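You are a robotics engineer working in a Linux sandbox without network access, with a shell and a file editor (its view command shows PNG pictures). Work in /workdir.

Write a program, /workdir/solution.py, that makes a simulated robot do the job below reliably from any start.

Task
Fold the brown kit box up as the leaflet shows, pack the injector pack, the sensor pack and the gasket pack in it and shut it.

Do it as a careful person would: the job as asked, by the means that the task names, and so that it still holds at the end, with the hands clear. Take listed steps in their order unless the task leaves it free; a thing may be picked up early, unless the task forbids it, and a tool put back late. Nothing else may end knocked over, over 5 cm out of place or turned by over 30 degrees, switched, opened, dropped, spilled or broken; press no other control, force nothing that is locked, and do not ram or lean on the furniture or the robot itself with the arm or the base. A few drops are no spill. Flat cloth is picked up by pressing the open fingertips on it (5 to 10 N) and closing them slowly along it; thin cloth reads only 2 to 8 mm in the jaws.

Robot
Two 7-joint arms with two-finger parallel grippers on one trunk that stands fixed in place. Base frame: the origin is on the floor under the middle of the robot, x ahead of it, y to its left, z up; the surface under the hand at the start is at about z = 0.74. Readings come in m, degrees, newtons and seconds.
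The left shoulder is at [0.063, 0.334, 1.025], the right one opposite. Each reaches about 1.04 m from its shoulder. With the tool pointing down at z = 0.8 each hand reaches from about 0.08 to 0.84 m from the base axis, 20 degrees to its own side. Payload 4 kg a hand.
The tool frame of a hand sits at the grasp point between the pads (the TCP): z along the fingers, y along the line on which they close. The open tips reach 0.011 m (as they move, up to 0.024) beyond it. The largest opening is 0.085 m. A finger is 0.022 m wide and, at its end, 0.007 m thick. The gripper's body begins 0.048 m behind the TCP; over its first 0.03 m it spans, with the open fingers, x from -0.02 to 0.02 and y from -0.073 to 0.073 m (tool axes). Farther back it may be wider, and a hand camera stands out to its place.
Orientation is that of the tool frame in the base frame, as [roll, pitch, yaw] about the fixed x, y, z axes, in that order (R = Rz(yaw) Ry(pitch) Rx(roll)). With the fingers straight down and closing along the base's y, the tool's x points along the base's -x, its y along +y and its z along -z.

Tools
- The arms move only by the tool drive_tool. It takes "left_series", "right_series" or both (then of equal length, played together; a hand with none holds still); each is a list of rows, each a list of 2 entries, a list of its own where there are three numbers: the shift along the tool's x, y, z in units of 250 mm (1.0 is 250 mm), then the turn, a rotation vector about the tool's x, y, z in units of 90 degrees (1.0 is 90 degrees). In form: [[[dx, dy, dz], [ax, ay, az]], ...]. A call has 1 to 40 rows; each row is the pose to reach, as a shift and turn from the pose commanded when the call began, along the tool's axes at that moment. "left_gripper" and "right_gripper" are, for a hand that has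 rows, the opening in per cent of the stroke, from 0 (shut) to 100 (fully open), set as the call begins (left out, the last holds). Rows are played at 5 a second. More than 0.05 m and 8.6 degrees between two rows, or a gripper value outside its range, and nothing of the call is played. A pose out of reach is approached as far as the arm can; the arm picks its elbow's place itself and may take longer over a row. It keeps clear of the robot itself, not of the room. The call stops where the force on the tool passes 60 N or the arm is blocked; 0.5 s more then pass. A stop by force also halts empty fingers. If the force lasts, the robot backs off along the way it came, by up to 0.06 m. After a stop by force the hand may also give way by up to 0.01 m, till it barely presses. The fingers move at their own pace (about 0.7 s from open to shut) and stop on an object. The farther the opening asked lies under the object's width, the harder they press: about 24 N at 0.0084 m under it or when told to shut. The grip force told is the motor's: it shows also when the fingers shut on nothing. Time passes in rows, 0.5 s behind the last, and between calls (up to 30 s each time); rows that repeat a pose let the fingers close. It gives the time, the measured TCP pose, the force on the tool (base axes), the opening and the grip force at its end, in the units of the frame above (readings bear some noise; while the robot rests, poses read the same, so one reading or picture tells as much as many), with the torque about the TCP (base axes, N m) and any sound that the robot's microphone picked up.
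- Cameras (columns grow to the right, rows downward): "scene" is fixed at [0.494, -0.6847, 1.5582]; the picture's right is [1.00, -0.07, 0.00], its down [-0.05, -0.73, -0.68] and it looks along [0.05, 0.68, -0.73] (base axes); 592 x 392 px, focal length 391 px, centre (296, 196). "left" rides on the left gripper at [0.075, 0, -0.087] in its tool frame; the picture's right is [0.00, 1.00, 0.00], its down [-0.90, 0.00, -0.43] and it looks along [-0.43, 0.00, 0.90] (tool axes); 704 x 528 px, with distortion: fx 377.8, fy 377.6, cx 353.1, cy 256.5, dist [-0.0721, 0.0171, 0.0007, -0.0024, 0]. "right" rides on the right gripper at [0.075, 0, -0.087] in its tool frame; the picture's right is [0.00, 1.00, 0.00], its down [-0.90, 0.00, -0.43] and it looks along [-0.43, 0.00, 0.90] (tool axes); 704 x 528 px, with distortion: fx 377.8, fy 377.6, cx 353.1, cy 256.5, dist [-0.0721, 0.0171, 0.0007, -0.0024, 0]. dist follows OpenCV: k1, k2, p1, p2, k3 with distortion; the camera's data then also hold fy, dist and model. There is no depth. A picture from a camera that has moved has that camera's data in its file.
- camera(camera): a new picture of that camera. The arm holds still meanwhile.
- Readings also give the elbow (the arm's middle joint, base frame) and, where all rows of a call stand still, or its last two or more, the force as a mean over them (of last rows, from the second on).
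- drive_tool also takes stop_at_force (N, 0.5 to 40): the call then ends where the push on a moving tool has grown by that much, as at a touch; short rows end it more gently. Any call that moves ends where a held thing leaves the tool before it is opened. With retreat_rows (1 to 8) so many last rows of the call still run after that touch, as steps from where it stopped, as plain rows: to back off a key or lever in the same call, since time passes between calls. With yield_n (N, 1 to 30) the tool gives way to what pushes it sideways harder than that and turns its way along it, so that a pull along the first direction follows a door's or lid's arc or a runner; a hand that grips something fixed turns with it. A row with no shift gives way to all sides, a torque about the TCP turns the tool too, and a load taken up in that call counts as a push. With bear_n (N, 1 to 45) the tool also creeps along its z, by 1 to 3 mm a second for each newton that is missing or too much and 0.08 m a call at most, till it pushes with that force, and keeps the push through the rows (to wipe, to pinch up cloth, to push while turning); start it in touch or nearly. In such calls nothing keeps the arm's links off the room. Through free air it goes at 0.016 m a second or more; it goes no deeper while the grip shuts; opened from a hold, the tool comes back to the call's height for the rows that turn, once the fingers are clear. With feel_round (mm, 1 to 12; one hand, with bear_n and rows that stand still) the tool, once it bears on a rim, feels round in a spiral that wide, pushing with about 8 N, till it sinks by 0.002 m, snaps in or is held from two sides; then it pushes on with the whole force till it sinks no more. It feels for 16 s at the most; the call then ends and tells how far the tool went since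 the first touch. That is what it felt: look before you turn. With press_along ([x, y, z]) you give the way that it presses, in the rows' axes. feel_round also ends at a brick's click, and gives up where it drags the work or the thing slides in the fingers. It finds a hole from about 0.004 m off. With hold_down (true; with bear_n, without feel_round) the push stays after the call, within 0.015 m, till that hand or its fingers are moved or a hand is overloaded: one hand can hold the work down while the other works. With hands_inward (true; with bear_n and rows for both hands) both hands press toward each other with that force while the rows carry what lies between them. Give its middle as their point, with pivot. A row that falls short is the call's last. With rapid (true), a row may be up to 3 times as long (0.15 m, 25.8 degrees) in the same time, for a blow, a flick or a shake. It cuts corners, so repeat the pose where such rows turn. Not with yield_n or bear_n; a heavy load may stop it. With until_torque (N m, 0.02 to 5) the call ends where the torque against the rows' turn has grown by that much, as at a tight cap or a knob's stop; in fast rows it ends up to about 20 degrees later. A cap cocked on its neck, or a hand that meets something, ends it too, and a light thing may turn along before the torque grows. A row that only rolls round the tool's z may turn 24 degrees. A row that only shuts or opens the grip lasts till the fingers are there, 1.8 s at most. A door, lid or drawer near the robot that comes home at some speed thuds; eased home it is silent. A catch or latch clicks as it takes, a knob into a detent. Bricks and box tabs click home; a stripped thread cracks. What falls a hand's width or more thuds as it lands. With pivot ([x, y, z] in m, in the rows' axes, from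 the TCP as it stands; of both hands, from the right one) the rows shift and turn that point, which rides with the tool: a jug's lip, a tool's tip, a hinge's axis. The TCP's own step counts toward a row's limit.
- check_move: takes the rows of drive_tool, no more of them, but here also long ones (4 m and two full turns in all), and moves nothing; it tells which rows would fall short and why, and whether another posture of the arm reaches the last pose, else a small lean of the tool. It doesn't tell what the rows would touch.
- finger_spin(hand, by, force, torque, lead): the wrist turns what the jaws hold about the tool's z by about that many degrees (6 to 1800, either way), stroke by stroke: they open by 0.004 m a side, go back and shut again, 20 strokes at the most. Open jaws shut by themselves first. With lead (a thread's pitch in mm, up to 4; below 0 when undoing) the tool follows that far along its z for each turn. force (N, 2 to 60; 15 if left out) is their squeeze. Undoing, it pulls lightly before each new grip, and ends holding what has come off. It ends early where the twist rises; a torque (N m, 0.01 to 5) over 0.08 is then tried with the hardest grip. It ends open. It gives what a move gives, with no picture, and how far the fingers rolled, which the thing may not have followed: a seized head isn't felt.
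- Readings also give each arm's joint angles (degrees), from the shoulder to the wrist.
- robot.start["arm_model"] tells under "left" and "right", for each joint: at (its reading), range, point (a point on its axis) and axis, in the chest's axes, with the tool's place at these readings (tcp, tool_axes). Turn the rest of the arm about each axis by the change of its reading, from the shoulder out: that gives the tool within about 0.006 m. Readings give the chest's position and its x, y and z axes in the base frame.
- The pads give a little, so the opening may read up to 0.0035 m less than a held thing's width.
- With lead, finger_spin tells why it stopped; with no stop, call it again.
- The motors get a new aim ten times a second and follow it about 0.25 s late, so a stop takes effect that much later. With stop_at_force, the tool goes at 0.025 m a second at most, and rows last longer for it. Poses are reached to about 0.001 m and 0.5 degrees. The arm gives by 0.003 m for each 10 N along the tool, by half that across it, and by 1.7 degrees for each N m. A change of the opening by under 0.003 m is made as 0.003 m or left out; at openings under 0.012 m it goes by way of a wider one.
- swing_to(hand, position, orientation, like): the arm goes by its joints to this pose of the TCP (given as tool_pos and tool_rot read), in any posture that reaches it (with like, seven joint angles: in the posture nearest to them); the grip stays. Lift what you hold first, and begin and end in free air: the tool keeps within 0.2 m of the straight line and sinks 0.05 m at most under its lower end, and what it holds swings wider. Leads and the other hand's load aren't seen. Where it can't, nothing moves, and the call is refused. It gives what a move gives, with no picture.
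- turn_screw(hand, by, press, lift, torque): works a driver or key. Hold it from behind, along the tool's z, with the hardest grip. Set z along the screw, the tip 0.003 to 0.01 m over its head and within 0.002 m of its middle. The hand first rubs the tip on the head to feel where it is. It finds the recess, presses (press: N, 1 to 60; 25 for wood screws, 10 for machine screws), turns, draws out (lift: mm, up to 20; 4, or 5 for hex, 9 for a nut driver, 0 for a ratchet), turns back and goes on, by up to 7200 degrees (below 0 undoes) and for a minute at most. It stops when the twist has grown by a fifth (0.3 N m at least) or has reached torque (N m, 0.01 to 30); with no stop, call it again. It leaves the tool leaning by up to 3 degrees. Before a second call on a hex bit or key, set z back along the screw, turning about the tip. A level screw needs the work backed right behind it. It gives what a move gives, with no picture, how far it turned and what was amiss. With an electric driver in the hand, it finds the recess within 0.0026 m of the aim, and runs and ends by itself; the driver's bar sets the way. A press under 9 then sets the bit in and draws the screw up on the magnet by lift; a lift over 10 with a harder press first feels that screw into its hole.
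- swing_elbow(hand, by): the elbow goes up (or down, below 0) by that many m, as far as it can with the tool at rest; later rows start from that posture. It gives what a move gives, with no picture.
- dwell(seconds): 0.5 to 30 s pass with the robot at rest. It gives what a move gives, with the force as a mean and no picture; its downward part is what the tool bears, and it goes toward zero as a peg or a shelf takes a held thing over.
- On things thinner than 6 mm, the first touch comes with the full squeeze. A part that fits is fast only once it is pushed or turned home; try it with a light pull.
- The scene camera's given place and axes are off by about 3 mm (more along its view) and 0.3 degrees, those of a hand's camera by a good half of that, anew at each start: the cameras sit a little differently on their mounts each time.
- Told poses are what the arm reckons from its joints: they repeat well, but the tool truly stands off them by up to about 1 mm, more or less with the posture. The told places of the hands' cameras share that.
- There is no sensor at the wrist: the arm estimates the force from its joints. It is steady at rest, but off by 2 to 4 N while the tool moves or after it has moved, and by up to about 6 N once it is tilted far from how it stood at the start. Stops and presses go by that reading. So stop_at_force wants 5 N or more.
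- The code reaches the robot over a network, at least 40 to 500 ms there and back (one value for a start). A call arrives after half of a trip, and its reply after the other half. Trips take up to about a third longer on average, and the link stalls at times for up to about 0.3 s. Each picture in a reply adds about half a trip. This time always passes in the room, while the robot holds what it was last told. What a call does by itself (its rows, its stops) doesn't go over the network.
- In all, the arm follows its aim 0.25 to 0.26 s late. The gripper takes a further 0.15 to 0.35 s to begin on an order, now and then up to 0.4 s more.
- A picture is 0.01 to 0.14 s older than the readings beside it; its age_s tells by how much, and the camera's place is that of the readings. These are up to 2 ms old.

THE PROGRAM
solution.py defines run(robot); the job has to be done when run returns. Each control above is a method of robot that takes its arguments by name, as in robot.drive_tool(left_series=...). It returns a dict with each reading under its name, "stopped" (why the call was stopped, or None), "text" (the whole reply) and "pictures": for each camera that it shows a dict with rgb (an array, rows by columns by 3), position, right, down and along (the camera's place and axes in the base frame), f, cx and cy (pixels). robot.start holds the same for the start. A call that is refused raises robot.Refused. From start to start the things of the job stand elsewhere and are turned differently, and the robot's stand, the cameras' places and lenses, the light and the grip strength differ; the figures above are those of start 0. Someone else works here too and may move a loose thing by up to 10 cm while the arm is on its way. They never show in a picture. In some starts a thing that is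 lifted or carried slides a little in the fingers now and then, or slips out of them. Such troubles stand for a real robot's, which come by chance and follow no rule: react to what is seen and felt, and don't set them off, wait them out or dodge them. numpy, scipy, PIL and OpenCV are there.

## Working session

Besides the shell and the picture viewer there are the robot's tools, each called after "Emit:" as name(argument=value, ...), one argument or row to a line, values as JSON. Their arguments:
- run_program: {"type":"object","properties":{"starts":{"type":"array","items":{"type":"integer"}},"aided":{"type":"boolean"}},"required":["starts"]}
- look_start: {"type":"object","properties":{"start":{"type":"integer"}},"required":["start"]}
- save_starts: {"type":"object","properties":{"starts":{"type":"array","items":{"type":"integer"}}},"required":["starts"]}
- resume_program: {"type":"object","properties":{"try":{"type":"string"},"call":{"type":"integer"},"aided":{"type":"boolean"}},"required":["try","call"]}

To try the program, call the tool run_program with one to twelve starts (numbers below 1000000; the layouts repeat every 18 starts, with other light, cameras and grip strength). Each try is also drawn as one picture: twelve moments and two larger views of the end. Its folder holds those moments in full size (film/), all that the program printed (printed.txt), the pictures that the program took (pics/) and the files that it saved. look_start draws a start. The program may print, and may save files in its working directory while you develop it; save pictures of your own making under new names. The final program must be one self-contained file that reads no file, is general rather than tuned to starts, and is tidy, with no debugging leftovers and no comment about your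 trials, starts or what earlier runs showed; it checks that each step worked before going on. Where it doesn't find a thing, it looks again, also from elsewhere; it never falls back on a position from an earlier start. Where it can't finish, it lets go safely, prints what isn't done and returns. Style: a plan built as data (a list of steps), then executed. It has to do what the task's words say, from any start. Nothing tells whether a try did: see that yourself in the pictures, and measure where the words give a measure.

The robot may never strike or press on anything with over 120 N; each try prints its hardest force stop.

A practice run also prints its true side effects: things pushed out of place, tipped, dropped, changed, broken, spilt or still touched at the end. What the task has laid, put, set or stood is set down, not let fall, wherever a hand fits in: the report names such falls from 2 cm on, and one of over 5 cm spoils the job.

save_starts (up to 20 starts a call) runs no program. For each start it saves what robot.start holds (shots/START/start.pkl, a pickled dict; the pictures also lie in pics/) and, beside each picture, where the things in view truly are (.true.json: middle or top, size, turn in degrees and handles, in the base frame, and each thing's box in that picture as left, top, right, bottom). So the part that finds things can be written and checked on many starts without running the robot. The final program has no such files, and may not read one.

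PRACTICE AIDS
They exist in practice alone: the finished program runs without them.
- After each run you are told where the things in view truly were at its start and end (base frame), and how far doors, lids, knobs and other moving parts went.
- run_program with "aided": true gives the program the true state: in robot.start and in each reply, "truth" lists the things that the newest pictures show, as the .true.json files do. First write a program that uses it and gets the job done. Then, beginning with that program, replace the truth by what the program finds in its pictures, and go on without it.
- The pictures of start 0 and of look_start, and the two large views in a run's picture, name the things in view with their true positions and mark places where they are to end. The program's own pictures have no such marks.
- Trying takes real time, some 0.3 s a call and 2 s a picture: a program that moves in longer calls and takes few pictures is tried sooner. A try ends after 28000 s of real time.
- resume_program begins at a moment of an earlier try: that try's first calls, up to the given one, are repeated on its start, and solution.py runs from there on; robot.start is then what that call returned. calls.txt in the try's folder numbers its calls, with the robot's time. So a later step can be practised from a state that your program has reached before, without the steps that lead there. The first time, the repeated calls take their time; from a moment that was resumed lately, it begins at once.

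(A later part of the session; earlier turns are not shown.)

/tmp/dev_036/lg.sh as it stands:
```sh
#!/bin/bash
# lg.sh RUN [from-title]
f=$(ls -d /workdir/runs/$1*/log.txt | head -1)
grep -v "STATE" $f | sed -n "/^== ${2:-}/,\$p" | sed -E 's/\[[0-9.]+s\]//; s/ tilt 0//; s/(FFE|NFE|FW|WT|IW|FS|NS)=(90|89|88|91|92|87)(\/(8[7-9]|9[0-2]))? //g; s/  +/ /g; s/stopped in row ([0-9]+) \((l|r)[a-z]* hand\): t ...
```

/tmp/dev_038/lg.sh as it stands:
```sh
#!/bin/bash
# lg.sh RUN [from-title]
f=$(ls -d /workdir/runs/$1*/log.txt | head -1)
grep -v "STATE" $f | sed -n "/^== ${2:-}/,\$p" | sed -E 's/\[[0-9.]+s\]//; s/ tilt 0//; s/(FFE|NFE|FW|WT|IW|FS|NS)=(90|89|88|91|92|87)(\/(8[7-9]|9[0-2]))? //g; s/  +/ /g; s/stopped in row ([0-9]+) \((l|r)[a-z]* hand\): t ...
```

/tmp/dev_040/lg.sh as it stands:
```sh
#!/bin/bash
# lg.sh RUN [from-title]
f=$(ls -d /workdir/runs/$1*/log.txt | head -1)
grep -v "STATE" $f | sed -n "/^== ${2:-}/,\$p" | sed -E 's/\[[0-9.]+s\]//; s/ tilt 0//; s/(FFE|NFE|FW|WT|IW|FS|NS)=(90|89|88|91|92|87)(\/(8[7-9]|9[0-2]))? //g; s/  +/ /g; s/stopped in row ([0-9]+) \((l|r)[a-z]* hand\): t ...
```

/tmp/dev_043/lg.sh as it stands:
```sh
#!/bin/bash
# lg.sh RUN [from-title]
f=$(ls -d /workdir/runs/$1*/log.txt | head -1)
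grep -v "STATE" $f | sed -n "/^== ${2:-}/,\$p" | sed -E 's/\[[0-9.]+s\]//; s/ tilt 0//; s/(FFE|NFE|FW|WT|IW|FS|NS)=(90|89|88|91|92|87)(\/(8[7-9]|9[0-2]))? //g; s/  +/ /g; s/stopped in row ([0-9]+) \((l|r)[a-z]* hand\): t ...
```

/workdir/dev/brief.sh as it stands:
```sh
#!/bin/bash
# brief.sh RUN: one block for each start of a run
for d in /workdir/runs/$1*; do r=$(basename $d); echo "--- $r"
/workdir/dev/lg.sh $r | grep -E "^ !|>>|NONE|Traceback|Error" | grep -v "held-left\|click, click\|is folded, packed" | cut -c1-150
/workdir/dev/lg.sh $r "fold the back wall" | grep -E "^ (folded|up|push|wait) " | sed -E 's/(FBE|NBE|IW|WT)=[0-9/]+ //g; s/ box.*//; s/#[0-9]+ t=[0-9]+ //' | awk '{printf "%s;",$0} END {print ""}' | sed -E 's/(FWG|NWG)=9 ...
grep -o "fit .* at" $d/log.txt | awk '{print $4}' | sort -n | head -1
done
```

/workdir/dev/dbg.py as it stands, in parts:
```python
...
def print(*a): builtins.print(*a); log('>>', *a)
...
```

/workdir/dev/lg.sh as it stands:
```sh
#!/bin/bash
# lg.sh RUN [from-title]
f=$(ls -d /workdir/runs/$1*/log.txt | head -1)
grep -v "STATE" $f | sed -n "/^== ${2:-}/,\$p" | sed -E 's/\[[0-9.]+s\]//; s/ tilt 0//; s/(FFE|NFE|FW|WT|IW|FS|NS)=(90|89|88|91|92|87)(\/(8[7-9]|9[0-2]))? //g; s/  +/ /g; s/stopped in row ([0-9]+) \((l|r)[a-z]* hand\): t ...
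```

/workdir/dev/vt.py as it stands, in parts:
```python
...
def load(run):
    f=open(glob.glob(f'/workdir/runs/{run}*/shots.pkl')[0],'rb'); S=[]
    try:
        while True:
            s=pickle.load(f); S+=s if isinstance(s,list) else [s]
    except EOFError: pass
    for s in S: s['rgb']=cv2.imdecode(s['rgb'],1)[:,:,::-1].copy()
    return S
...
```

Emit:
run_program(
  starts=[36,37,38,42,45,46,47,49],
  aided=true,
)

```text
start 36: the program ran to its end; ended at 739 s after 286 calls; force stops 0; side effects: none; picture: runs/049_start36/film.png
truly, at the start (base frame, m): brown kit box middle [0.599, 0.087, 0.741], turned 169.0 degrees; injector pack middle [0.742, 0.354, 0.753], turned 3.0 degrees; brown kit box inside top [0.599, 0.085, 0.743], turned 169.0 degrees; sensor pack middle [0.564, 0.455, 0.753], turned 111.0 degrees; gasket pack middle [0.533, -0.337, 0.75], turned -41.0 degrees; brown kit box right back ear middle [0.453, 0.0, 0.741], turned to 0.0 degrees (shut 90.0, open 0.0); brown kit box right lid wing middle [0.442, -0.112, 0.741], turned to 0.0 degrees (shut 90.0, open 0.0); brown kit box back wall middle [0.578, -0.025, 0.741], turned to -0.0 degrees (shut 90.0, open 0.0); brown kit box lid middle [0.558, -0.131, 0.741], turned to 0.0 degrees (shut 90.0, open 0.0); brown kit box right side middle [0.474, 0.111, 0.741], turned to 0.0 degrees (shut 90.0, open 0.0); brown kit box right front ear middle [0.495, 0.221, 0.741], turned to -0.0 degrees (shut 90.0, open 0.0); brown kit box lid flap middle [0.539, -0.232, 0.741], turned to 0.0 degrees (shut 90.0, open 0.0); brown kit box inner wall middle [0.632, 0.256, 0.741], turned to -0.0 degrees (shut 90.0, open 0.0); brown kit box wall top middle [0.626, 0.227, 0.741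], turned to -0.0 degrees (shut 90.0, open 0.0); brown kit box front wall middle [0.621, 0.198, 0.741], turned to -0.0 degrees (shut 90.0, open 0.0); brown kit box left lid wing middle [0.673, -0.156, 0.741], turned to 0.0 degrees (shut 90.0, open 0.0)
truly, at the end (base frame, m): brown kit box middle [0.532, 0.058, 0.741], turned -180.0 degrees; brown kit box wall top middle [0.532, 0.141, 0.795], turned to 86.3 degrees (shut 90.0, open 0.0); brown kit box back wall middle [0.532, -0.03, 0.768], turned to 87.7 degrees (shut 90.0, open 0.0); brown kit box left back ear middle [0.605, -0.026, 0.768], turned to 89.5 degrees (shut 90.0, open 0.0); brown kit box lid flap middle [0.532, 0.133, 0.771], turned to 87.0 degrees (shut 90.0, open 0.0); brown kit box front wall middle [0.532, 0.145, 0.768], turned to 89.5 degrees (shut 90.0, open 0.0); brown kit box inner wall middle [0.532, 0.137, 0.769], turned to 92.9 degrees (shut 90.0, open 0.0); brown kit box lid middle [0.532, 0.051, 0.794], turned to 92.7 degrees (shut 90.0, open 0.0); brown kit box left front ear middle [0.605, 0.141, 0.768], turned to 89.6 degrees (shut 90.0, open 0.0); brown kit box left lid wing middle [0.628, 0.054, 0.773], turned to 94.4 degrees (shut 90.0, open 0.0); brown kit box left side middle [0.634, 0.058, 0.768], turned to 89.3 degrees (shut 90.0, open 0.0); brown kit box right lid wing middle [0.437, 0.054, 0.773], turned to 96.1 degrees (shut 90.0, open 0.0); brown kit box right side middle [0.43, 0.058, 0.768], turned to 89.5 degrees (shut 90.0, open 0.0); kit box leaflet middle [0.908, 0.022, 0.873], turned -78.0 degrees
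truly, parts that move: brown kit box right back ear turns from 90 (shut) to 0 (open) degrees: 0 at the start, -46.5 to 150.4 on the way, 89.5 at the end; brown kit box right lid wing turns from 90 (shut) to 0 (open) degrees: 0 at the start, 0 to 167.8 on the way, 96.1 at the end; brown kit box back wall turns from 90 (shut) to 0 (open) degrees: -0 at the start, -0.1 to 90.5 on the way, 87.7 at the end; brown kit box lid turns from 90 (shut) to 0 (open) degrees: 0 at the start, -2.1 to 92.7 on the way, 92.7 at the end; brown kit box right side turns from 90 (shut) to 0 (open) degrees: 0 at the start, 0 to 151.5 on the way, 89.5 at the end; brown kit box right front ear turns from 90 (shut) to 0 (open) degrees: -0 at the start, -46.6 to 152.6 on the way, 89.6 at the end; brown kit box lid flap turns from 90 (shut) to 0 (open) degrees: 0 at the start, 0 to 111.5 on the way, 87 at the end; brown kit box inner wall turns from 90 (shut) to 0 (open) degrees: -0 at the start, -0 to 110.1 on the way, 92.9 at the end
The box is folded, packed and shut.

start 37: the program ran to its end; ended at 620 s after 249 calls; force stops 0; side effects: none; picture: runs/049_start37/film.png
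truly, at the start (base frame, m): brown kit box middle [0.553, 0.173, 0.741], turned 179.0 degrees; injector pack middle [0.643, 0.427, 0.753], turned 21.0 degrees; brown kit box inside top [0.553, 0.172, 0.743], turned 179.0 degrees; sensor pack middle [0.45, 0.482, 0.753], turned 43.0 degrees; gasket pack middle [0.441, -0.297, 0.75], turned -51.0 degrees; brown kit box inner wall middle [0.555, 0.346, 0.741], turned to -0.0 degrees (shut 90.0, open 0.0); brown kit box right back ear middle [0.424, 0.062, 0.741], turned to 0.0 degrees (shut 90.0, open 0.0); brown kit box right lid wing middle [0.433, -0.05, 0.741], turned to 0.0 degrees (shut 90.0, open 0.0); brown kit box wall top middle [0.555, 0.317, 0.741], turned to -0.0 degrees (shut 90.0, open 0.0); brown kit box front wall middle [0.555, 0.287, 0.741], turned to -0.0 degrees (shut 90.0, open 0.0); brown kit box right front ear middle [0.427, 0.288, 0.741], turned to -0.0 degrees (shut 90.0, open 0.0); brown kit box right side middle [0.425, 0.175, 0.741], turned to 0.0 degrees (shut 90.0, open 0.0); brown kit box lid middle [0.551, -0.048, 0.741], turned to 0.0 degrees (shut 90.0, open 0.0); brown kit box back wall middle [0.552, 0.06, 0.741], turned to -0.0 degrees (shut 90.0, open 0.0); brown kit box lid flap middle [0.549, -0.151, 0.741], turned to 0.0 degrees (shut 90.0, open 0.0); brown kit box left front ear middle [0.683, 0.284, 0.741], turned to -0.0 degrees (shut 90.0, open 0.0)
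truly, at the end (base frame, m): brown kit box middle [0.481, 0.067, 0.741], turned 179.0 degrees; brown kit box wall top middle [0.482, 0.151, 0.795], turned to 87.5 degrees (shut 90.0, open 0.0); brown kit box back wall middle [0.48, -0.02, 0.768], turned to 87.7 degrees (shut 90.0, open 0.0); brown kit box left back ear middle [0.553, -0.017, 0.768], turned to 89.5 degrees (shut 90.0, open 0.0); brown kit box lid flap middle [0.482, 0.143, 0.77], turned to 86.8 degrees (shut 90.0, open 0.0); brown kit box front wall middle [0.483, 0.154, 0.768], turned to 89.5 degrees (shut 90.0, open 0.0); brown kit box inner wall middle [0.482, 0.147, 0.769], turned to 91.8 degrees (shut 90.0, open 0.0); brown kit box lid middle [0.481, 0.06, 0.793], turned to 93.0 degrees (shut 90.0, open 0.0); brown kit box left front ear middle [0.555, 0.15, 0.768], turned to 89.6 degrees (shut 90.0, open 0.0); brown kit box left lid wing middle [0.577, 0.062, 0.773], turned to 94.4 degrees (shut 90.0, open 0.0); brown kit box left side middle [0.583, 0.066, 0.768], turned to 89.4 degrees (shut 90.0, open 0.0); brown kit box right lid wing middle [0.387, 0.065, 0.773], turned to 96.2 degrees (shut 90.0, open 0.0); brown kit box right side middle [0.38, 0.069, 0.768], turned to 89.8 degrees (shut 90.0, open 0.0)
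truly, parts that move: brown kit box inner wall turns from 90 (shut) to 0 (open) degrees: -0 at the start, -0 to 106.9 on the way, 91.8 at the end; brown kit box right back ear turns from 90 (shut) to 0 (open) degrees: 0 at the start, -60.2 to 150.9 on the way, 89.5 at the end; brown kit box right lid wing turns from 90 (shut) to 0 (open) degrees: 0 at the start, 0 to 168.2 on the way, 96.2 at the end; brown kit box wall top turns from 90 (shut) to 0 (open) degrees: -0 at the start, -0 to 98.4 on the way, 87.5 at the end; brown kit box front wall turns from 90 (shut) to 0 (open) degrees: -0 at the start, -0 to 90.6 on the way, 89.5 at the end; brown kit box right front ear turns from 90 (shut) to 0 (open) degrees: -0 at the start, -60.3 to 151.1 on the way, 89.6 at the end; brown kit box right side turns from 90 (shut) to 0 (open) degrees: 0 at the start, 0 to 155.4 on the way, 89.8 at the end; brown kit box lid turns from 90 (shut) to 0 (open) degrees: 0 at the start, -2.1 to 93 on the way, 93 at the end
The box is folded, packed and shut.

start 38: the program ran to its end; ended at 663 s after 259 calls; force stops 0; side effects: none; picture: runs/049_start38/film.png
truly, at the start (base frame, m): brown kit box middle [0.482, -0.012, 0.741], turned 172.0 degrees; injector pack middle [0.635, 0.38, 0.753], turned -179.0 degrees; brown kit box inside top [0.482, -0.014, 0.743], turned 172.0 degrees; sensor pack middle [0.482, 0.263, 0.753], turned -149.0 degrees; gasket pack middle [0.682, -0.446, 0.75], turned -115.0 degrees; brown kit box lid middle [0.453, -0.231, 0.741], turned to 0.0 degrees (shut 90.0, open 0.0); brown kit box left lid wing middle [0.569, -0.25, 0.741], turned to 0.0 degrees (shut 90.0, open 0.0); brown kit box back wall middle [0.468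, -0.124, 0.741], turned to -0.0 degrees (shut 90.0, open 0.0); brown kit box left back ear middle [0.595, -0.14, 0.741], turned to 0.0 degrees (shut 90.0, open 0.0); brown kit box lid flap middle [0.44, -0.334, 0.741], turned to 0.0 degrees (shut 90.0, open 0.0); brown kit box right lid wing middle [0.336, -0.219, 0.741], turned to 0.0 degrees (shut 90.0, open 0.0); brown kit box right back ear middle [0.341, -0.107, 0.741], turned to 0.0 degrees (shut 90.0, open 0.0); brown kit box left side middle [0.61, -0.029, 0.741], turned to 0.0 degrees (shut 90.0, open 0.0); brown kit box right front ear middle [0.37, 0.117, 0.741], turned to -0.0 degrees (shut 90.0, open 0.0); brown kit box inner wall middle [0.505, 0.159, 0.741], turned to -0.0 degrees (shut 90.0, open 0.0); brown kit box wall top middle [0.501, 0.13, 0.741], turned to -0.0 degrees (shut 90.0, open 0.0)
truly, at the end (base frame, m): brown kit box middle [0.485, 0.064, 0.741], turned -179.0 degrees; brown kit box wall top middle [0.484, 0.147, 0.795], turned to 86.4 degrees (shut 90.0, open 0.0); brown kit box back wall middle [0.487, -0.023, 0.768], turned to 88.4 degrees (shut 90.0, open 0.0); brown kit box left back ear middle [0.559, -0.018, 0.768], turned to 89.5 degrees (shut 90.0, open 0.0); brown kit box lid flap middle [0.484, 0.14, 0.772], turned to 88.2 degrees (shut 90.0, open 0.0); brown kit box front wall middle [0.484, 0.151, 0.768], turned to 89.5 degrees (shut 90.0, open 0.0); brown kit box inner wall middle [0.484, 0.144, 0.769], turned to 92.8 degrees (shut 90.0, open 0.0); brown kit box lid middle [0.486, 0.058, 0.794], turned to 91.7 degrees (shut 90.0, open 0.0); brown kit box left front ear middle [0.557, 0.148, 0.768], turned to 89.6 degrees (shut 90.0, open 0.0); brown kit box left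 lid wing middle [0.581, 0.062, 0.774], turned to 95.1 degrees (shut 90.0, open 0.0); brown kit box left side middle [0.587, 0.065, 0.768], turned to 89.3 degrees (shut 90.0, open 0.0); brown kit box right lid wing middle [0.391, 0.06, 0.774], turned to 97.9 degrees (shut 90.0, open 0.0); brown kit box right side middle [0.384, 0.062, 0.768], turned to 89.9 degrees (shut 90.0, open 0.0); kit box leaflet middle [0.846, 0.066, 0.873], turned -95.0 degrees
truly, parts that move: brown kit box lid turns from 90 (shut) to 0 (open) degrees: 0 at the start, -2 to 91.7 on the way, 91.7 at the end; brown kit box left lid wing turns from 90 (shut) to 0 (open) degrees: 0 at the start, 0 to 165.8 on the way, 95.1 at the end; brown kit box back wall turns from 90 (shut) to 0 (open) degrees: -0 at the start, -0 to 90.5 on the way, 88.4 at the end; brown kit box left back ear turns from 90 (shut) to 0 (open) degrees: 0 at the start, -30.5 to 152.7 on the way, 89.5 at the end; brown kit box lid flap turns from 90 (shut) to 0 (open) degrees: 0 at the start, 0 to 108 on the way, 88.2 at the end; brown kit box right lid wing turns from 90 (shut) to 0 (open) degrees: 0 at the start, 0 to 171 on the way, 97.9 at the end; brown kit box right back ear turns from 90 (shut) to 0 (open) degrees: 0 at the start, -62.1 to 150.8 on the way, 89.5 at the end; brown kit box left side turns from 90 (shut) to 0 (open) degrees: 0 at the start, 0 to 147.5 on the way, 89.3 at the end
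The box is folded, packed and shut.

start 42: the program ran to its end; ended at 725 s after 258 calls; force stops 0; side effects: none; picture: runs/049_start42/film.png
truly, at the start (base frame, m): brown kit box middle [0.467, 0.052, 0.741], turned 167.0 degrees; injector pack middle [0.553, 0.497, 0.753], turned -61.0 degrees; brown kit box inside top [0.467, 0.05, 0.743], turned 167.0 degrees; sensor pack middle [0.495, 0.363, 0.753], turned -49.0 degrees; gasket pack middle [0.685, -0.358, 0.75], turned -87.0 degrees; brown kit box back wall middle [0.441, -0.058, 0.741], turned to -0.0 degrees (shut 90.0, open 0.0); brown kit box lid middle [0.416, -0.163, 0.741], turned to -0.0 degrees (shut 90.0, open 0.0); brown kit box inner wall middle [0.507, 0.22, 0.741], turned to -0.0 degrees (shut 90.0, open 0.0); brown kit box left back ear middle [0.566, -0.087, 0.741], turned to 0.0 degrees (shut 90.0, open 0.0); brown kit box wall top middle [0.5, 0.191, 0.741], turned to -0.0 degrees (shut 90.0, open 0.0); brown kit box left lid wing middle [0.53, -0.194, 0.741], turned to 0.0 degrees (shut 90.0, open 0.0); brown kit box front wall middle [0.493, 0.162, 0.741], turned to -0.0 degrees (shut 90.0, open 0.0); brown kit box right back ear middle [0.317, -0.028, 0.741], turned to 0.0 degrees (shut 90.0, open 0.0); brown kit box right front ear middle [0.368, 0.191, 0.741], turned to -0.0 degrees (shut 90.0, open 0.0); brown kit box right lid wing middle [0.301, -0.139, 0.741], turned to 0.0 degrees (shut 90.0, open 0.0); brown kit box left side middle [0.592, 0.023, 0.741], turned to 0.0 degrees (shut 90.0, open 0.0)
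truly, at the end (base frame, m): brown kit box middle [0.432, 0.07, 0.741], turned 179.0 degrees; brown kit box wall top middle [0.433, 0.154, 0.795], turned to 88.2 degrees (shut 90.0, open 0.0); brown kit box back wall middle [0.431, -0.018, 0.768], turned to 87.7 degrees (shut 90.0, open 0.0); brown kit box left back ear middle [0.504, -0.014, 0.768], turned to 89.5 degrees (shut 90.0, open 0.0); brown kit box lid flap middle [0.433, 0.145, 0.771], turned to 86.8 degrees (shut 90.0, open 0.0); brown kit box front wall middle [0.433, 0.157, 0.768], turned to 89.5 degrees (shut 90.0, open 0.0); brown kit box inner wall middle [0.433, 0.15, 0.769], turned to 91.1 degrees (shut 90.0, open 0.0); brown kit box lid middle [0.432, 0.063, 0.794], turned to 92.9 degrees (shut 90.0, open 0.0); brown kit box left front ear middle [0.505, 0.153, 0.768], turned to 89.6 degrees (shut 90.0, open 0.0); brown kit box left lid wing middle [0.528, 0.065, 0.773], turned to 94.7 degrees (shut 90.0, open 0.0); brown kit box left side middle [0.534, 0.069, 0.768], turned to 89.7 degrees (shut 90.0, open 0.0); brown kit box right lid wing middle [0.338, 0.067, 0.773], turned to 97.0 degrees (shut 90.0, open 0.0); brown kit box right side middle [0.331, 0.071, 0.768], turned to 91.1 degrees (shut 90.0, open 0.0); kit box leaflet middle [0.778, 0.006, 0.873], turned -102.0 degrees
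truly, parts that move: brown kit box back wall turns from 90 (shut) to 0 (open) degrees: -0 at the start, -0.1 to 90.5 on the way, 87.7 at the end; brown kit box lid turns from 90 (shut) to 0 (open) degrees: -0 at the start, -1.5 to 92.9 on the way, 92.9 at the end; brown kit box inner wall turns from 90 (shut) to 0 (open) degrees: -0 at the start, -0 to 110.5 on the way, 91.1 at the end; brown kit box left back ear turns from 90 (shut) to 0 (open) degrees: 0 at the start, -41.5 to 152.7 on the way, 89.5 at the end; brown kit box wall top turns from 90 (shut) to 0 (open) degrees: -0 at the start, -0 to 98.4 on the way, 88.2 at the end; brown kit box left lid wing turns from 90 (shut) to 0 (open) degrees: 0 at the start, 0 to 164.8 on the way, 94.7 at the end; brown kit box front wall turns from 90 (shut) to 0 (open) degrees: -0 at the start, -0 to 90.5 on the way, 89.5 at the end; brown kit box right back ear turns from 90 (shut) to 0 (open) degrees: 0 at the start, -62.9 to 150.4 on the way, 89.5 at the end
fold the near side up: stopped in row 13 (right hand): the arm was blocked (arm near the robot's body); the commanded pose is now the measured one
The box is folded, packed and shut.

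start 45: the program ran to its end; ended at 614 s after 247 calls; force stops 0; side effects: none; picture: runs/049_start45/film.png
truly, at the start (base frame, m): brown kit box middle [0.568, 0.148, 0.741], turned 172.0 degrees; injector pack middle [0.761, 0.376, 0.753], turned 131.0 degrees; brown kit box inside top [0.568, 0.146, 0.743], turned 172.0 degrees; sensor pack middle [0.475, 0.437, 0.753], turned 146.0 degrees; gasket pack middle [0.579, -0.333, 0.75], turned -49.0 degrees; brown kit box right lid wing middle [0.42, -0.058, 0.741], turned to 0.0 degrees (shut 90.0, open 0.0); brown kit box lid middle [0.537, -0.071, 0.741], turned to 0.0 degrees (shut 90.0, open 0.0); brown kit box right back ear middle [0.425, 0.054, 0.741], turned to 0.0 degrees (shut 90.0, open 0.0); brown kit box back wall middle [0.552, 0.036, 0.741], turned to -0.0 degrees (shut 90.0, open 0.0); brown kit box lid flap middle [0.522, -0.174, 0.741], turned to 0.0 degrees (shut 90.0, open 0.0); brown kit box right front ear middle [0.457, 0.277, 0.741], turned to -0.0 degrees (shut 90.0, open 0.0); brown kit box left lid wing middle [0.653, -0.091, 0.741], turned to 0.0 degrees (shut 90.0, open 0.0); brown kit box inner wall middle [0.592, 0.319, 0.741], turned to -0.0 degrees (shut 90.0, open 0.0); brown kit box right side middle [0.441, 0.166, 0.741], turned to 0.0 degrees (shut 90.0, open 0.0); brown kit box wall top middle [0.588, 0.29, 0.741], turned to -0.0 degrees (shut 90.0, open 0.0); brown kit box left back ear middle [0.679, 0.019, 0.741], turned to 0.0 degrees (shut 90.0, open 0.0)
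truly, at the end (base frame, m): brown kit box middle [0.532, 0.058, 0.741], turned 180.0 degrees; brown kit box wall top middle [0.532, 0.141, 0.795], turned to 86.7 degrees (shut 90.0, open 0.0); brown kit box back wall middle [0.532, -0.03, 0.768], turned to 87.7 degrees (shut 90.0, open 0.0); brown kit box left back ear middle [0.605, -0.026, 0.768], turned to 89.5 degrees (shut 90.0, open 0.0); brown kit box lid flap middle [0.532, 0.133, 0.77], turned to 86.6 degrees (shut 90.0, open 0.0); brown kit box front wall middle [0.532, 0.145, 0.768], turned to 89.5 degrees (shut 90.0, open 0.0); brown kit box inner wall middle [0.532, 0.138, 0.769], turned to 92.5 degrees (shut 90.0, open 0.0); brown kit box lid middle [0.532, 0.051, 0.793], turned to 93.2 degrees (shut 90.0, open 0.0); brown kit box left front ear middle [0.605, 0.141, 0.768], turned to 89.6 degrees (shut 90.0, open 0.0); brown kit box left lid wing middle [0.628, 0.054, 0.773], turned to 95.0 degrees (shut 90.0, open 0.0); brown kit box left side middle [0.634, 0.058, 0.768], turned to 89.4 degrees (shut 90.0, open 0.0); brown kit box right lid wing middle [0.438, 0.054, 0.773], turned to 96.2 degrees (shut 90.0, open 0.0); brown kit box right side middle [0.431, 0.058, 0.768], turned to 89.8 degrees (shut 90.0, open 0.0); kit box leaflet middle [0.887, -0.057, 0.873], turned -96.0 degrees
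truly, parts that move: brown kit box right lid wing turns from 90 (shut) to 0 (open) degrees: 0 at the start, 0 to 168.1 on the way, 96.2 at the end; brown kit box lid turns from 90 (shut) to 0 (open) degrees: 0 at the start, -2.1 to 93.2 on the way, 93.2 at the end; brown kit box right back ear turns from 90 (shut) to 0 (open) degrees: 0 at the start, -54.8 to 152.4 on the way, 89.5 at the end; brown kit box back wall turns from 90 (shut) to 0 (open) degrees: -0 at the start, -0 to 90.5 on the way, 87.7 at the end; brown kit box lid flap turns from 90 (shut) to 0 (open) degrees: 0 at the start, 0 to 109.1 on the way, 86.6 at the end; brown kit box right front ear turns from 90 (shut) to 0 (open) degrees: -0 at the start, -54.8 to 150.6 on the way, 89.6 at the end; brown kit box left lid wing turns from 90 (shut) to 0 (open) degrees: 0 at the start, 0 to 166.6 on the way, 95 at the end; brown kit box inner wall turns from 90 (shut) to 0 (open) degrees: -0 at the start, -0 to 109.9 on the way, 92.5 at the end
The box is folded, packed and shut.

start 46: the program ran to its end; ended at 848 s after 447 calls; force stops 0; side effects: none; picture: runs/049_start46/film.png
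truly, at the start (base frame, m): brown kit box middle [0.569, 0.06, 0.741], turned -177.0 degrees; injector pack middle [0.703, 0.377, 0.753], turned 29.0 degrees; brown kit box inside top [0.569, 0.058, 0.743], turned -177.0 degrees; sensor pack middle [0.554, 0.41, 0.753], turned -2.0 degrees; gasket pack middle [0.678, -0.412, 0.75], turned -141.0 degrees; brown kit box inner wall middle [0.56, 0.232, 0.741], turned to -0.0 degrees (shut 90.0, open 0.0); brown kit box wall top middle [0.562, 0.203, 0.741], turned to -0.0 degrees (shut 90.0, open 0.0); brown kit box front wall middle [0.563, 0.173, 0.741], turned to -0.0 degrees (shut 90.0, open 0.0); brown kit box right lid wing middle [0.462, -0.17, 0.741], turned to 0.0 degrees (shut 90.0, open 0.0); brown kit box right back ear middle [0.446, -0.059, 0.741], turned to 0.0 degrees (shut 90.0, open 0.0); brown kit box left front ear middle [0.691, 0.178, 0.741], turned to -0.0 degrees (shut 90.0, open 0.0); brown kit box right front ear middle [0.435, 0.166, 0.741], turned to -0.0 degrees (shut 90.0, open 0.0); brown kit box lid middle [0.579, -0.161, 0.741], turned to 0.0 degrees (shut 90.0, open 0.0); brown kit box back wall middle [0.574, -0.053, 0.741], turned to -0.0 degrees (shut 90.0, open 0.0); brown kit box right side middle [0.441, 0.054, 0.741], turned to 0.0 degrees (shut 90.0, open 0.0); brown kit box lid flap middle [0.585, -0.265, 0.741], turned to 0.0 degrees (shut 90.0, open 0.0)
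truly, at the end (base frame, m): brown kit box middle [0.48, 0.059, 0.741], turned -179.0 degrees; injector pack middle [0.417, 0.009, 0.782], turned 1.0 degrees; brown kit box inside top [0.48, 0.057, 0.743], turned -179.0 degrees; sensor pack middle [0.588, 0.499, 0.753], turned 0.0 degrees; gasket pack middle [0.678, -0.412, 0.75], turned -141.0 degrees; brown kit box right lid wing middle [0.388, -0.148, 0.816], turned to 97.1 degrees (shut 90.0, open 0.0); brown kit box right back ear middle [0.409, -0.028, 0.768], turned to 85.2 degrees (shut 90.0, open 0.0); brown kit box right side middle [0.379, 0.057, 0.768], turned to 90.5 degrees (shut 90.0, open 0.0); brown kit box wall top middle [0.479, 0.142, 0.795], turned to 87.1 degrees (shut 90.0, open 0.0); brown kit box right front ear middle [0.407, 0.141, 0.768], turned to 89.6 degrees (shut 90.0, open 0.0); brown kit box lid middle [0.483, -0.151, 0.796], turned to -1.0 degrees (shut 90.0, open 0.0); brown kit box back wall middle [0.482, -0.052, 0.752], turned to 24.3 degrees (shut 90.0, open 0.0); brown kit box inner wall middle [0.479, 0.138, 0.769], turned to 92.1 degrees (shut 90.0, open 0.0); brown kit box front wall middle [0.479, 0.145, 0.768], turned to 89.5 degrees (shut 90.0, open 0.0); brown kit box left back ear middle [0.554, -0.025, 0.768], turned to 87.2 degrees (shut 90.0, open 0.0); brown kit box lid flap middle [0.484, -0.229, 0.85], turned to 58.7 degrees (shut 90.0, open 0.0)
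truly, parts that move: brown kit box inner wall turns from 90 (shut) to 0 (open) degrees: -0 at the start, -0 to 106.6 on the way, 92.1 at the end; brown kit box wall top turns from 90 (shut) to 0 (open) degrees: -0 at the start, -0 to 98.3 on the way, 87.1 at the end; brown kit box front wall turns from 90 (shut) to 0 (open) degrees: -0 at the start, -0 to 90.6 on the way, 89.5 at the end; brown kit box right lid wing turns from 90 (shut) to 0 (open) degrees: 0 at the start, 0 to 169.4 on the way, 97.1 at the end; brown kit box right back ear turns from 90 (shut) to 0 (open) degrees: 0 at the start, -59.6 to 151.6 on the way, 85.2 at the end; brown kit box left front ear turns from 90 (shut) to 0 (open) degrees: -0 at the start, -45.4 to 151.4 on the way, 89.6 at the end; brown kit box right front ear turns from 90 (shut) to 0 (open) degrees: -0 at the start, -59.7 to 150.7 on the way, 89.6 at the end; brown kit box lid turns from 90 (shut) to 0 (open) degrees: 0 at the start, -2.1 to 6.7 on the way, -1 at the end
pack the injector pack: not yet right: injector pack
pack the injector pack: the injector pack could not be taken
pack the injector pack: the injector pack could not be taken
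pack the injector pack: the injector pack could not be taken
pack the injector pack: the injector pack could not be taken
Stopped (pack the injector pack). Not done: pack the injector pack; pack the sensor pack; pack the gasket pack; shut the lid

start 47: the program ran to its end; ended at 642 s after 258 calls; force stops 0; side effects: none; picture: runs/049_start47/film.png
truly, at the start (base frame, m): brown kit box middle [0.519, 0.151, 0.741], turned -173.0 degrees; injector pack middle [0.556, 0.439, 0.753], turned 79.0 degrees; brown kit box inside top [0.519, 0.15, 0.743], turned -173.0 degrees; sensor pack middle [0.426, 0.406, 0.753], turned 67.0 degrees; gasket pack middle [0.546, -0.255, 0.75], turned 21.0 degrees; brown kit box right back ear middle [0.406, 0.023, 0.741], turned to 0.0 degrees (shut 90.0, open 0.0); brown kit box right lid wing middle [0.431, -0.087, 0.741], turned to 0.0 degrees (shut 90.0, open 0.0); brown kit box right side middle [0.392, 0.135, 0.741], turned to 0.0 degrees (shut 90.0, open 0.0); brown kit box inner wall middle [0.497, 0.322, 0.741], turned to -0.0 degrees (shut 90.0, open 0.0); brown kit box wall top middle [0.501, 0.293, 0.741], turned to -0.0 degrees (shut 90.0, open 0.0); brown kit box back wall middle [0.533, 0.039, 0.741], turned to -0.0 degrees (shut 90.0, open 0.0); brown kit box front wall middle [0.505, 0.264, 0.741], turned to -0.0 degrees (shut 90.0, open 0.0); brown kit box lid middle [0.547, -0.068, 0.741], turned to 0.0 degrees (shut 90.0, open 0.0); brown kit box left front ear middle [0.632, 0.279, 0.741], turned to -0.0 degrees (shut 90.0, open 0.0); brown kit box right front ear middle [0.378, 0.247, 0.741], turned to -0.0 degrees (shut 90.0, open 0.0); brown kit box lid flap middle [0.56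, -0.171, 0.741], turned to 0.0 degrees (shut 90.0, open 0.0)
truly, at the end (base frame, m): brown kit box middle [0.484, 0.071, 0.741], turned 179.0 degrees; brown kit box wall top middle [0.486, 0.155, 0.795], turned to 87.3 degrees (shut 90.0, open 0.0); brown kit box back wall middle [0.483, -0.017, 0.768], turned to 87.7 degrees (shut 90.0, open 0.0); brown kit box lid flap middle [0.485, 0.146, 0.77], turned to 86.7 degrees (shut 90.0, open 0.0); brown kit box front wall middle [0.486, 0.158, 0.768], turned to 89.5 degrees (shut 90.0, open 0.0); brown kit box left back ear middle [0.555, -0.013, 0.768], turned to 89.5 degrees (shut 90.0, open 0.0); brown kit box inner wall middle [0.485, 0.151, 0.769], turned to 91.9 degrees (shut 90.0, open 0.0); brown kit box lid middle [0.484, 0.064, 0.793], turned to 93.1 degrees (shut 90.0, open 0.0); brown kit box left front ear middle [0.558, 0.153, 0.768], turned to 89.6 degrees (shut 90.0, open 0.0); brown kit box left lid wing middle [0.58, 0.066, 0.773], turned to 94.5 degrees (shut 90.0, open 0.0); brown kit box left side middle [0.586, 0.07, 0.768], turned to 89.8 degrees (shut 90.0, open 0.0); brown kit box right lid wing middle [0.389, 0.069, 0.773], turned to 96.4 degrees (shut 90.0, open 0.0); brown kit box right side middle [0.383, 0.073, 0.768], turned to 90.0 degrees (shut 90.0, open 0.0); kit box leaflet middle [0.867, 0.091, 0.873], turned -89.0 degrees
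truly, parts that move: brown kit box right back ear turns from 90 (shut) to 0 (open) degrees: 0 at the start, -58.6 to 150.5 on the way, 89.5 at the end; brown kit box right lid wing turns from 90 (shut) to 0 (open) degrees: 0 at the start, 0 to 168.5 on the way, 96.4 at the end; brown kit box right side turns from 90 (shut) to 0 (open) degrees: 0 at the start, 0 to 154.9 on the way, 90 at the end; brown kit box inner wall turns from 90 (shut) to 0 (open) degrees: -0 at the start, -0 to 110.5 on the way, 91.9 at the end; brown kit box wall top turns from 90 (shut) to 0 (open) degrees: -0 at the start, -0 to 98.2 on the way, 87.3 at the end; brown kit box back wall turns from 90 (shut) to 0 (open) degrees: -0 at the start, -0.1 to 90.5 on the way, 87.7 at the end; brown kit box front wall turns from 90 (shut) to 0 (open) degrees: -0 at the start, -0 to 90.5 on the way, 89.5 at the end; brown kit box lid turns from 90 (shut) to 0 (open) degrees: 0 at the start, -1.7 to 93.1 on the way, 93.1 at the end
The box is folded, packed and shut.

start 49: the program ran to its end; ended at 636 s after 264 calls; force stops 0; side effects: none; picture: runs/049_start49/film.png
truly, at the start (base frame, m): brown kit box middle [0.514, 0.023, 0.741], turned -180.0 degrees; injector pack middle [0.642, 0.372, 0.753], turned -21.0 degrees; brown kit box inside top [0.514, 0.021, 0.743], turned -180.0 degrees; sensor pack middle [0.492, 0.326, 0.753], turned 121.0 degrees; gasket pack middle [0.668, -0.435, 0.75], turned -153.0 degrees; brown kit box inner wall middle [0.513, 0.196, 0.741], turned to -0.0 degrees (shut 90.0, open 0.0); brown kit box wall top middle [0.513, 0.166, 0.741], turned to -0.0 degrees (shut 90.0, open 0.0); brown kit box front wall middle [0.513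, 0.136, 0.741], turned to -0.0 degrees (shut 90.0, open 0.0); brown kit box left front ear middle [0.641, 0.136, 0.741], turned to -0.0 degrees (shut 90.0, open 0.0); brown kit box right front ear middle [0.385, 0.136, 0.741], turned to -0.0 degrees (shut 90.0, open 0.0); brown kit box right back ear middle [0.386, -0.09, 0.741], turned to 0.0 degrees (shut 90.0, open 0.0); brown kit box back wall middle [0.514, -0.09, 0.741], turned to -0.0 degrees (shut 90.0, open 0.0); brown kit box right lid wing middle [0.396, -0.202, 0.741], turned to 0.0 degrees (shut 90.0, open 0.0); brown kit box lid middle [0.514, -0.198, 0.741], turned to 0.0 degrees (shut 90.0, open 0.0); brown kit box left side middle [0.642, 0.023, 0.741], turned to 0.0 degrees (shut 90.0, open 0.0); brown kit box right side middle [0.385, 0.023, 0.741], turned to 0.0 degrees (shut 90.0, open 0.0)
truly, at the end (base frame, m): brown kit box middle [0.483, 0.068, 0.741], turned -180.0 degrees; brown kit box wall top middle [0.483, 0.151, 0.795], turned to 87.0 degrees (shut 90.0, open 0.0); brown kit box back wall middle [0.484, -0.02, 0.768], turned to 87.7 degrees (shut 90.0, open 0.0); brown kit box left back ear middle [0.556, -0.015, 0.768], turned to 89.5 degrees (shut 90.0, open 0.0); brown kit box lid flap middle [0.483, 0.143, 0.77], turned to 86.7 degrees (shut 90.0, open 0.0); brown kit box front wall middle [0.483, 0.155, 0.768], turned to 89.5 degrees (shut 90.0, open 0.0); brown kit box inner wall middle [0.483, 0.148, 0.769], turned to 92.3 degrees (shut 90.0, open 0.0); brown kit box lid middle [0.483, 0.061, 0.793], turned to 93.1 degrees (shut 90.0, open 0.0); brown kit box left front ear middle [0.556, 0.151, 0.768], turned to 89.6 degrees (shut 90.0, open 0.0); brown kit box left lid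 wing middle [0.579, 0.064, 0.773], turned to 93.5 degrees (shut 90.0, open 0.0); brown kit box left side middle [0.585, 0.068, 0.768], turned to 89.4 degrees (shut 90.0, open 0.0); brown kit box right lid wing middle [0.389, 0.064, 0.773], turned to 96.2 degrees (shut 90.0, open 0.0); brown kit box right side middle [0.382, 0.068, 0.768], turned to 89.9 degrees (shut 90.0, open 0.0); kit box leaflet middle [0.873, -0.155, 0.873], turned -103.0 degrees
truly, parts that move: brown kit box inner wall turns from 90 (shut) to 0 (open) degrees: -0 at the start, -0 to 108.5 on the way, 92.3 at the end; brown kit box wall top turns from 90 (shut) to 0 (open) degrees: -0 at the start, -0 to 98.4 on the way, 87 at the end; brown kit box front wall turns from 90 (shut) to 0 (open) degrees: -0 at the start, -0 to 90.6 on the way, 89.5 at the end; brown kit box left front ear turns from 90 (shut) to 0 (open) degrees: -0 at the start, -44 to 153.1 on the way, 89.6 at the end; brown kit box right front ear turns from 90 (shut) to 0 (open) degrees: -0 at the start, -64.1 to 150.2 on the way, 89.6 at the end; brown kit box right back ear turns from 90 (shut) to 0 (open) degrees: 0 at the start, -64 to 151.9 on the way, 89.5 at the end; brown kit box back wall turns from 90 (shut) to 0 (open) degrees: -0 at the start, -0 to 90.5 on the way, 87.7 at the end; brown kit box right lid wing turns from 90 (shut) to 0 (open) degrees: 0 at the start, 0 to 168.8 on the way, 96.2 at the end
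The box is folded, packed and shut.
```

```bash
cd /workdir; dev/brief.sh 049
```

```text
--- 049_start36
 folded BW=89 L=7 NWG=7; folded BW=31 FWG=164 NWG=1; folded BW=30 NWG=167; folded BW=30 F=107 ; up BW=89 L=3 ; push BW=90 F=108 L=67 ; wait BW=88 F=87 L=93 ;
0.86
--- 049_start37
 folded BW=90 L=7 NWG=7; folded BW=31 FWG=165 NWG=1; folded BW=30 NWG=168; folded BW=30 F=106 ; up BW=88 L=3 ; push BW=90 F=107 L=66 ; wait BW=88 F=87 L=93;
0.80
--- 049_start38
 folded BW=90 L=7 NWG=7; folded BW=31 FWG=166 NWG=1; folded BW=30 NWG=171; folded BW=30 F=107 ; up BW=88 L=3 ; push BW=90 F=105 L=66 ; wait BW=88 F=88 L=92;
0.82
--- 049_start42
 ! #62 stopped in row 13 (right hand): the arm was blocked (arm near the robot's body); the commanded pose is now the measured one
>> fold the near side up: stopped in row 13 (right hand): the arm was blocked (arm near the robot's body); the commanded pose is now the measured one
 folded BW=90 L=7 NWG=7; folded BW=31 FWG=165 NWG=1; folded BW=31 NWG=169; folded BW=31 F=102 ; up BW=90 L=3 ; push BW=87 F=110 L=68 ; wait BW=88 F=87 L=93 ;
0.84
--- 049_start45
 ! #30 stopped in row 1 (right hand): the force on the tool changed by as much as was asked; the commanded pose now lies on the row's line, as far alo
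 folded BW=88 L=7 NWG=7; folded BW=30 FWG=167 NWG=1; folded BW=30 NWG=168; folded BW=30 F=104 ; up BW=89 L=3 ; push BW=90 F=105 L=66; wait BW=88 F=87 L=93;
0.79
--- 049_start46
>> pack the injector pack: not yet right: injector pack
 ! #244 stopped in row 2 (left hand): the force on the tool changed by as much as was asked; the commanded pose now lies on the row's line, as far alo
>> pack the injector pack: the injector pack could not be taken
 ! #299 stopped in row 1 (left hand): the force on the tool changed by as much as was asked; the commanded pose now lies on the row's line, as far alo
 ! #312 stopped in row 2 (left hand): the force on the tool changed by as much as was asked; the commanded pose now lies on the row's line, as far alo
>> pack the injector pack: the injector pack could not be taken
 ! #343 stopped in row 2 (left hand): the force on the tool changed by as much as was asked; the commanded pose now lies on the row's line, as far alo
>> pack the injector pack: the injector pack could not be taken
>> pack the injector pack: the injector pack could not be taken
>> Stopped (pack the injector pack). Not done: pack the injector pack; pack the sensor pack; pack the gasket pack; shut the lid
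 folded BW=90 L=7 NWG=7; folded BW=30 FWG=165 NWG=1; folded BW=30 NWG=169; folded BW=30 F=105 ;
0.79
--- 049_start47
 folded BW=90 L=7 NWG=7; folded BW=30 FWG=165 NWG=1; folded BW=30 NWG=168; folded BW=30 F=104 ; up BW=87 L=3 ; push BW=90 F=105 L=66; wait BW=88 F=87 L=93 ;
0.74
--- 049_start49
 folded BW=89 L=7 NWG=7; folded BW=30 FWG=164 NWG=1; folded BW=29 NWG=169; folded BW=30 F=104 ; up BW=89 L=3 ; push BW=90 F=108 L=67 ; wait BW=88 F=87 L=93;
0.69
```

```bash
cd /workdir; dev/lg.sh 049_start46 "pack the injector" | sed -E 's/(FBE|NBE|IW|WT|FWG|NWG|F)=[0-9/]+ //g' | head -24 | cut -c1-170; cat > /tmp/v3.py <<'EOF'
exec(open('/workdir/dev/vt.py').read())
S=load('049_start46'); ims=[]
for s in S:
    if s['call']>195:
        t=[t for t in s['truth'] if t['name']=='injector pack']
        if t and s['call']<260: print(s['call'],s['hand'],t[0]['centre'],t[0].get('yaw'),t[0].get('tilt'))
sel=[s for s in S if s['call']>205][:8]
EOF
python3 /tmp/v3.py
```

```text
== pack the injector pack #197 t=487 edge=354.0
 front #200 t=497 BW=30 box [-0.9 -0.2] 0.4 tilt 29 l[ 1 -1 0]g9.6 r[-1 -1 -1]g84.8
 based #201 t=499 BW=30 box [-0.7 -0.7] 0.4 l[ 2 -1 -1]g9.6 r[ 0 0 -1]g84.8
 fit #207 t=509 0.91 at (130,60,-0.2) err (1.0,-0.1,-0.2) BW=28/31 
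 packs inj [703.6 376.6] e[ 0.6 -0.4 -0.7]
 held #212 t=520 L=-1 box [-1. 0.1] 0.2 l[ 0 -1 0]g39.2 r[-1 -1 -1]g84.8
 down #214 t=529 BW=31 L=-1 box [-2. 0.1] 0.2 l[3 0 1]g39.2 r[-1 -1 0]g84.8
 fit #218 t=534 0.87 at (129,60,-0.2) err (0.8,0.2,-0.2) BW=28/31 
>> pack the injector pack: not yet right: injector pack
 off #220 right [-1.3 0.8 0.1] 0.2
 off #223 right [-1.5 0.9 0.2] 0.4
 packs inj [411.7 17.7] e[ -5.3 6.7 -36.5]
 off #228 right [-1.3 1. 0.5] 0.3
 off #231 right [-1.9 0.6 -0. ] 0.5
 packs inj [410.2 17.4] e[ -6.8 6.4 -38. ]
 off #236 right [1.4 1.4 0.1] 0.3
 packs inj [409.6 18.1] e[ -7.4 7.1 -35. ]
 packs inj [413.5 11. ] e[-3.5 -0. 1.5]
 ! #244 stopped in row 2 (left hand): the force on the tool changed by as much as was asked; the commanded pose now lies on the row's line, as far along as the tool got
 off #248 left [-0.8 -0.3 1.7] 0.4
 packs inj [412.2 -0.3] e[ -5.8 -11.3 17. ]
 off #254 left [-0.5 -0.9 -1.5] 0.1
 off #256 left [-0.1 0.5 1.8] 0.1
 packs inj [409.9 19.1] e[ -8.1 8.1 -35. ]
196 left [0.703, 0.377, 0.753] 29.0 0
197 right [0.703, 0.377, 0.753] 29.0 0
205 left [0.703, 0.377, 0.753] 29.0 0
206 right [0.703, 0.377, 0.753] 29.0 0
209 left [0.703, 0.377, 0.753] 29.0 0
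217 left [0.417, 0.011, 0.782] 0.0 40
218 right [0.417, 0.011, 0.782] 0.0 40
220 left [0.417, 0.011, 0.782] 0.0 40
221 right [0.417, 0.011, 0.782] 0.0 40
223 left [0.417, 0.011, 0.782] 0.0 40
224 right [0.417, 0.011, 0.782] 0.0 40
226 left [0.417, 0.011, 0.782] 0.0 40
228 left [0.417, 0.011, 0.782] 0.0 40
229 right [0.417, 0.011, 0.782] 0.0 40
231 left [0.417, 0.011, 0.782] 0.0 40
232 right [0.417, 0.011, 0.782] 0.0 40
234 left [0.417, 0.011, 0.782] 0.0 40
236 left [0.417, 0.011, 0.782] 0.0 40
237 right [0.417, 0.011, 0.782] 0.0 40
239 left [0.417, 0.011, 0.782] 0.0 40
240 right [0.417, 0.011, 0.782] 0.0 40
242 left [0.417, 0.011, 0.782] 0.0 40
247 left [0.418, 0.011, 0.782] 0.0 40
249 left [0.418, 0.011, 0.782] 0.0 40
250 right [0.418, 0.011, 0.782] 0.0 40
252 left [0.418, 0.011, 0.782] 0.0 40
253 right [0.418, 0.011, 0.782] 0.0 40
255 left [0.418, 0.011, 0.782] 0.0 40
257 left [0.418, 0.011, 0.782] 0.0 40
258 right [0.418, 0.011, 0.782] 0.0 40
```

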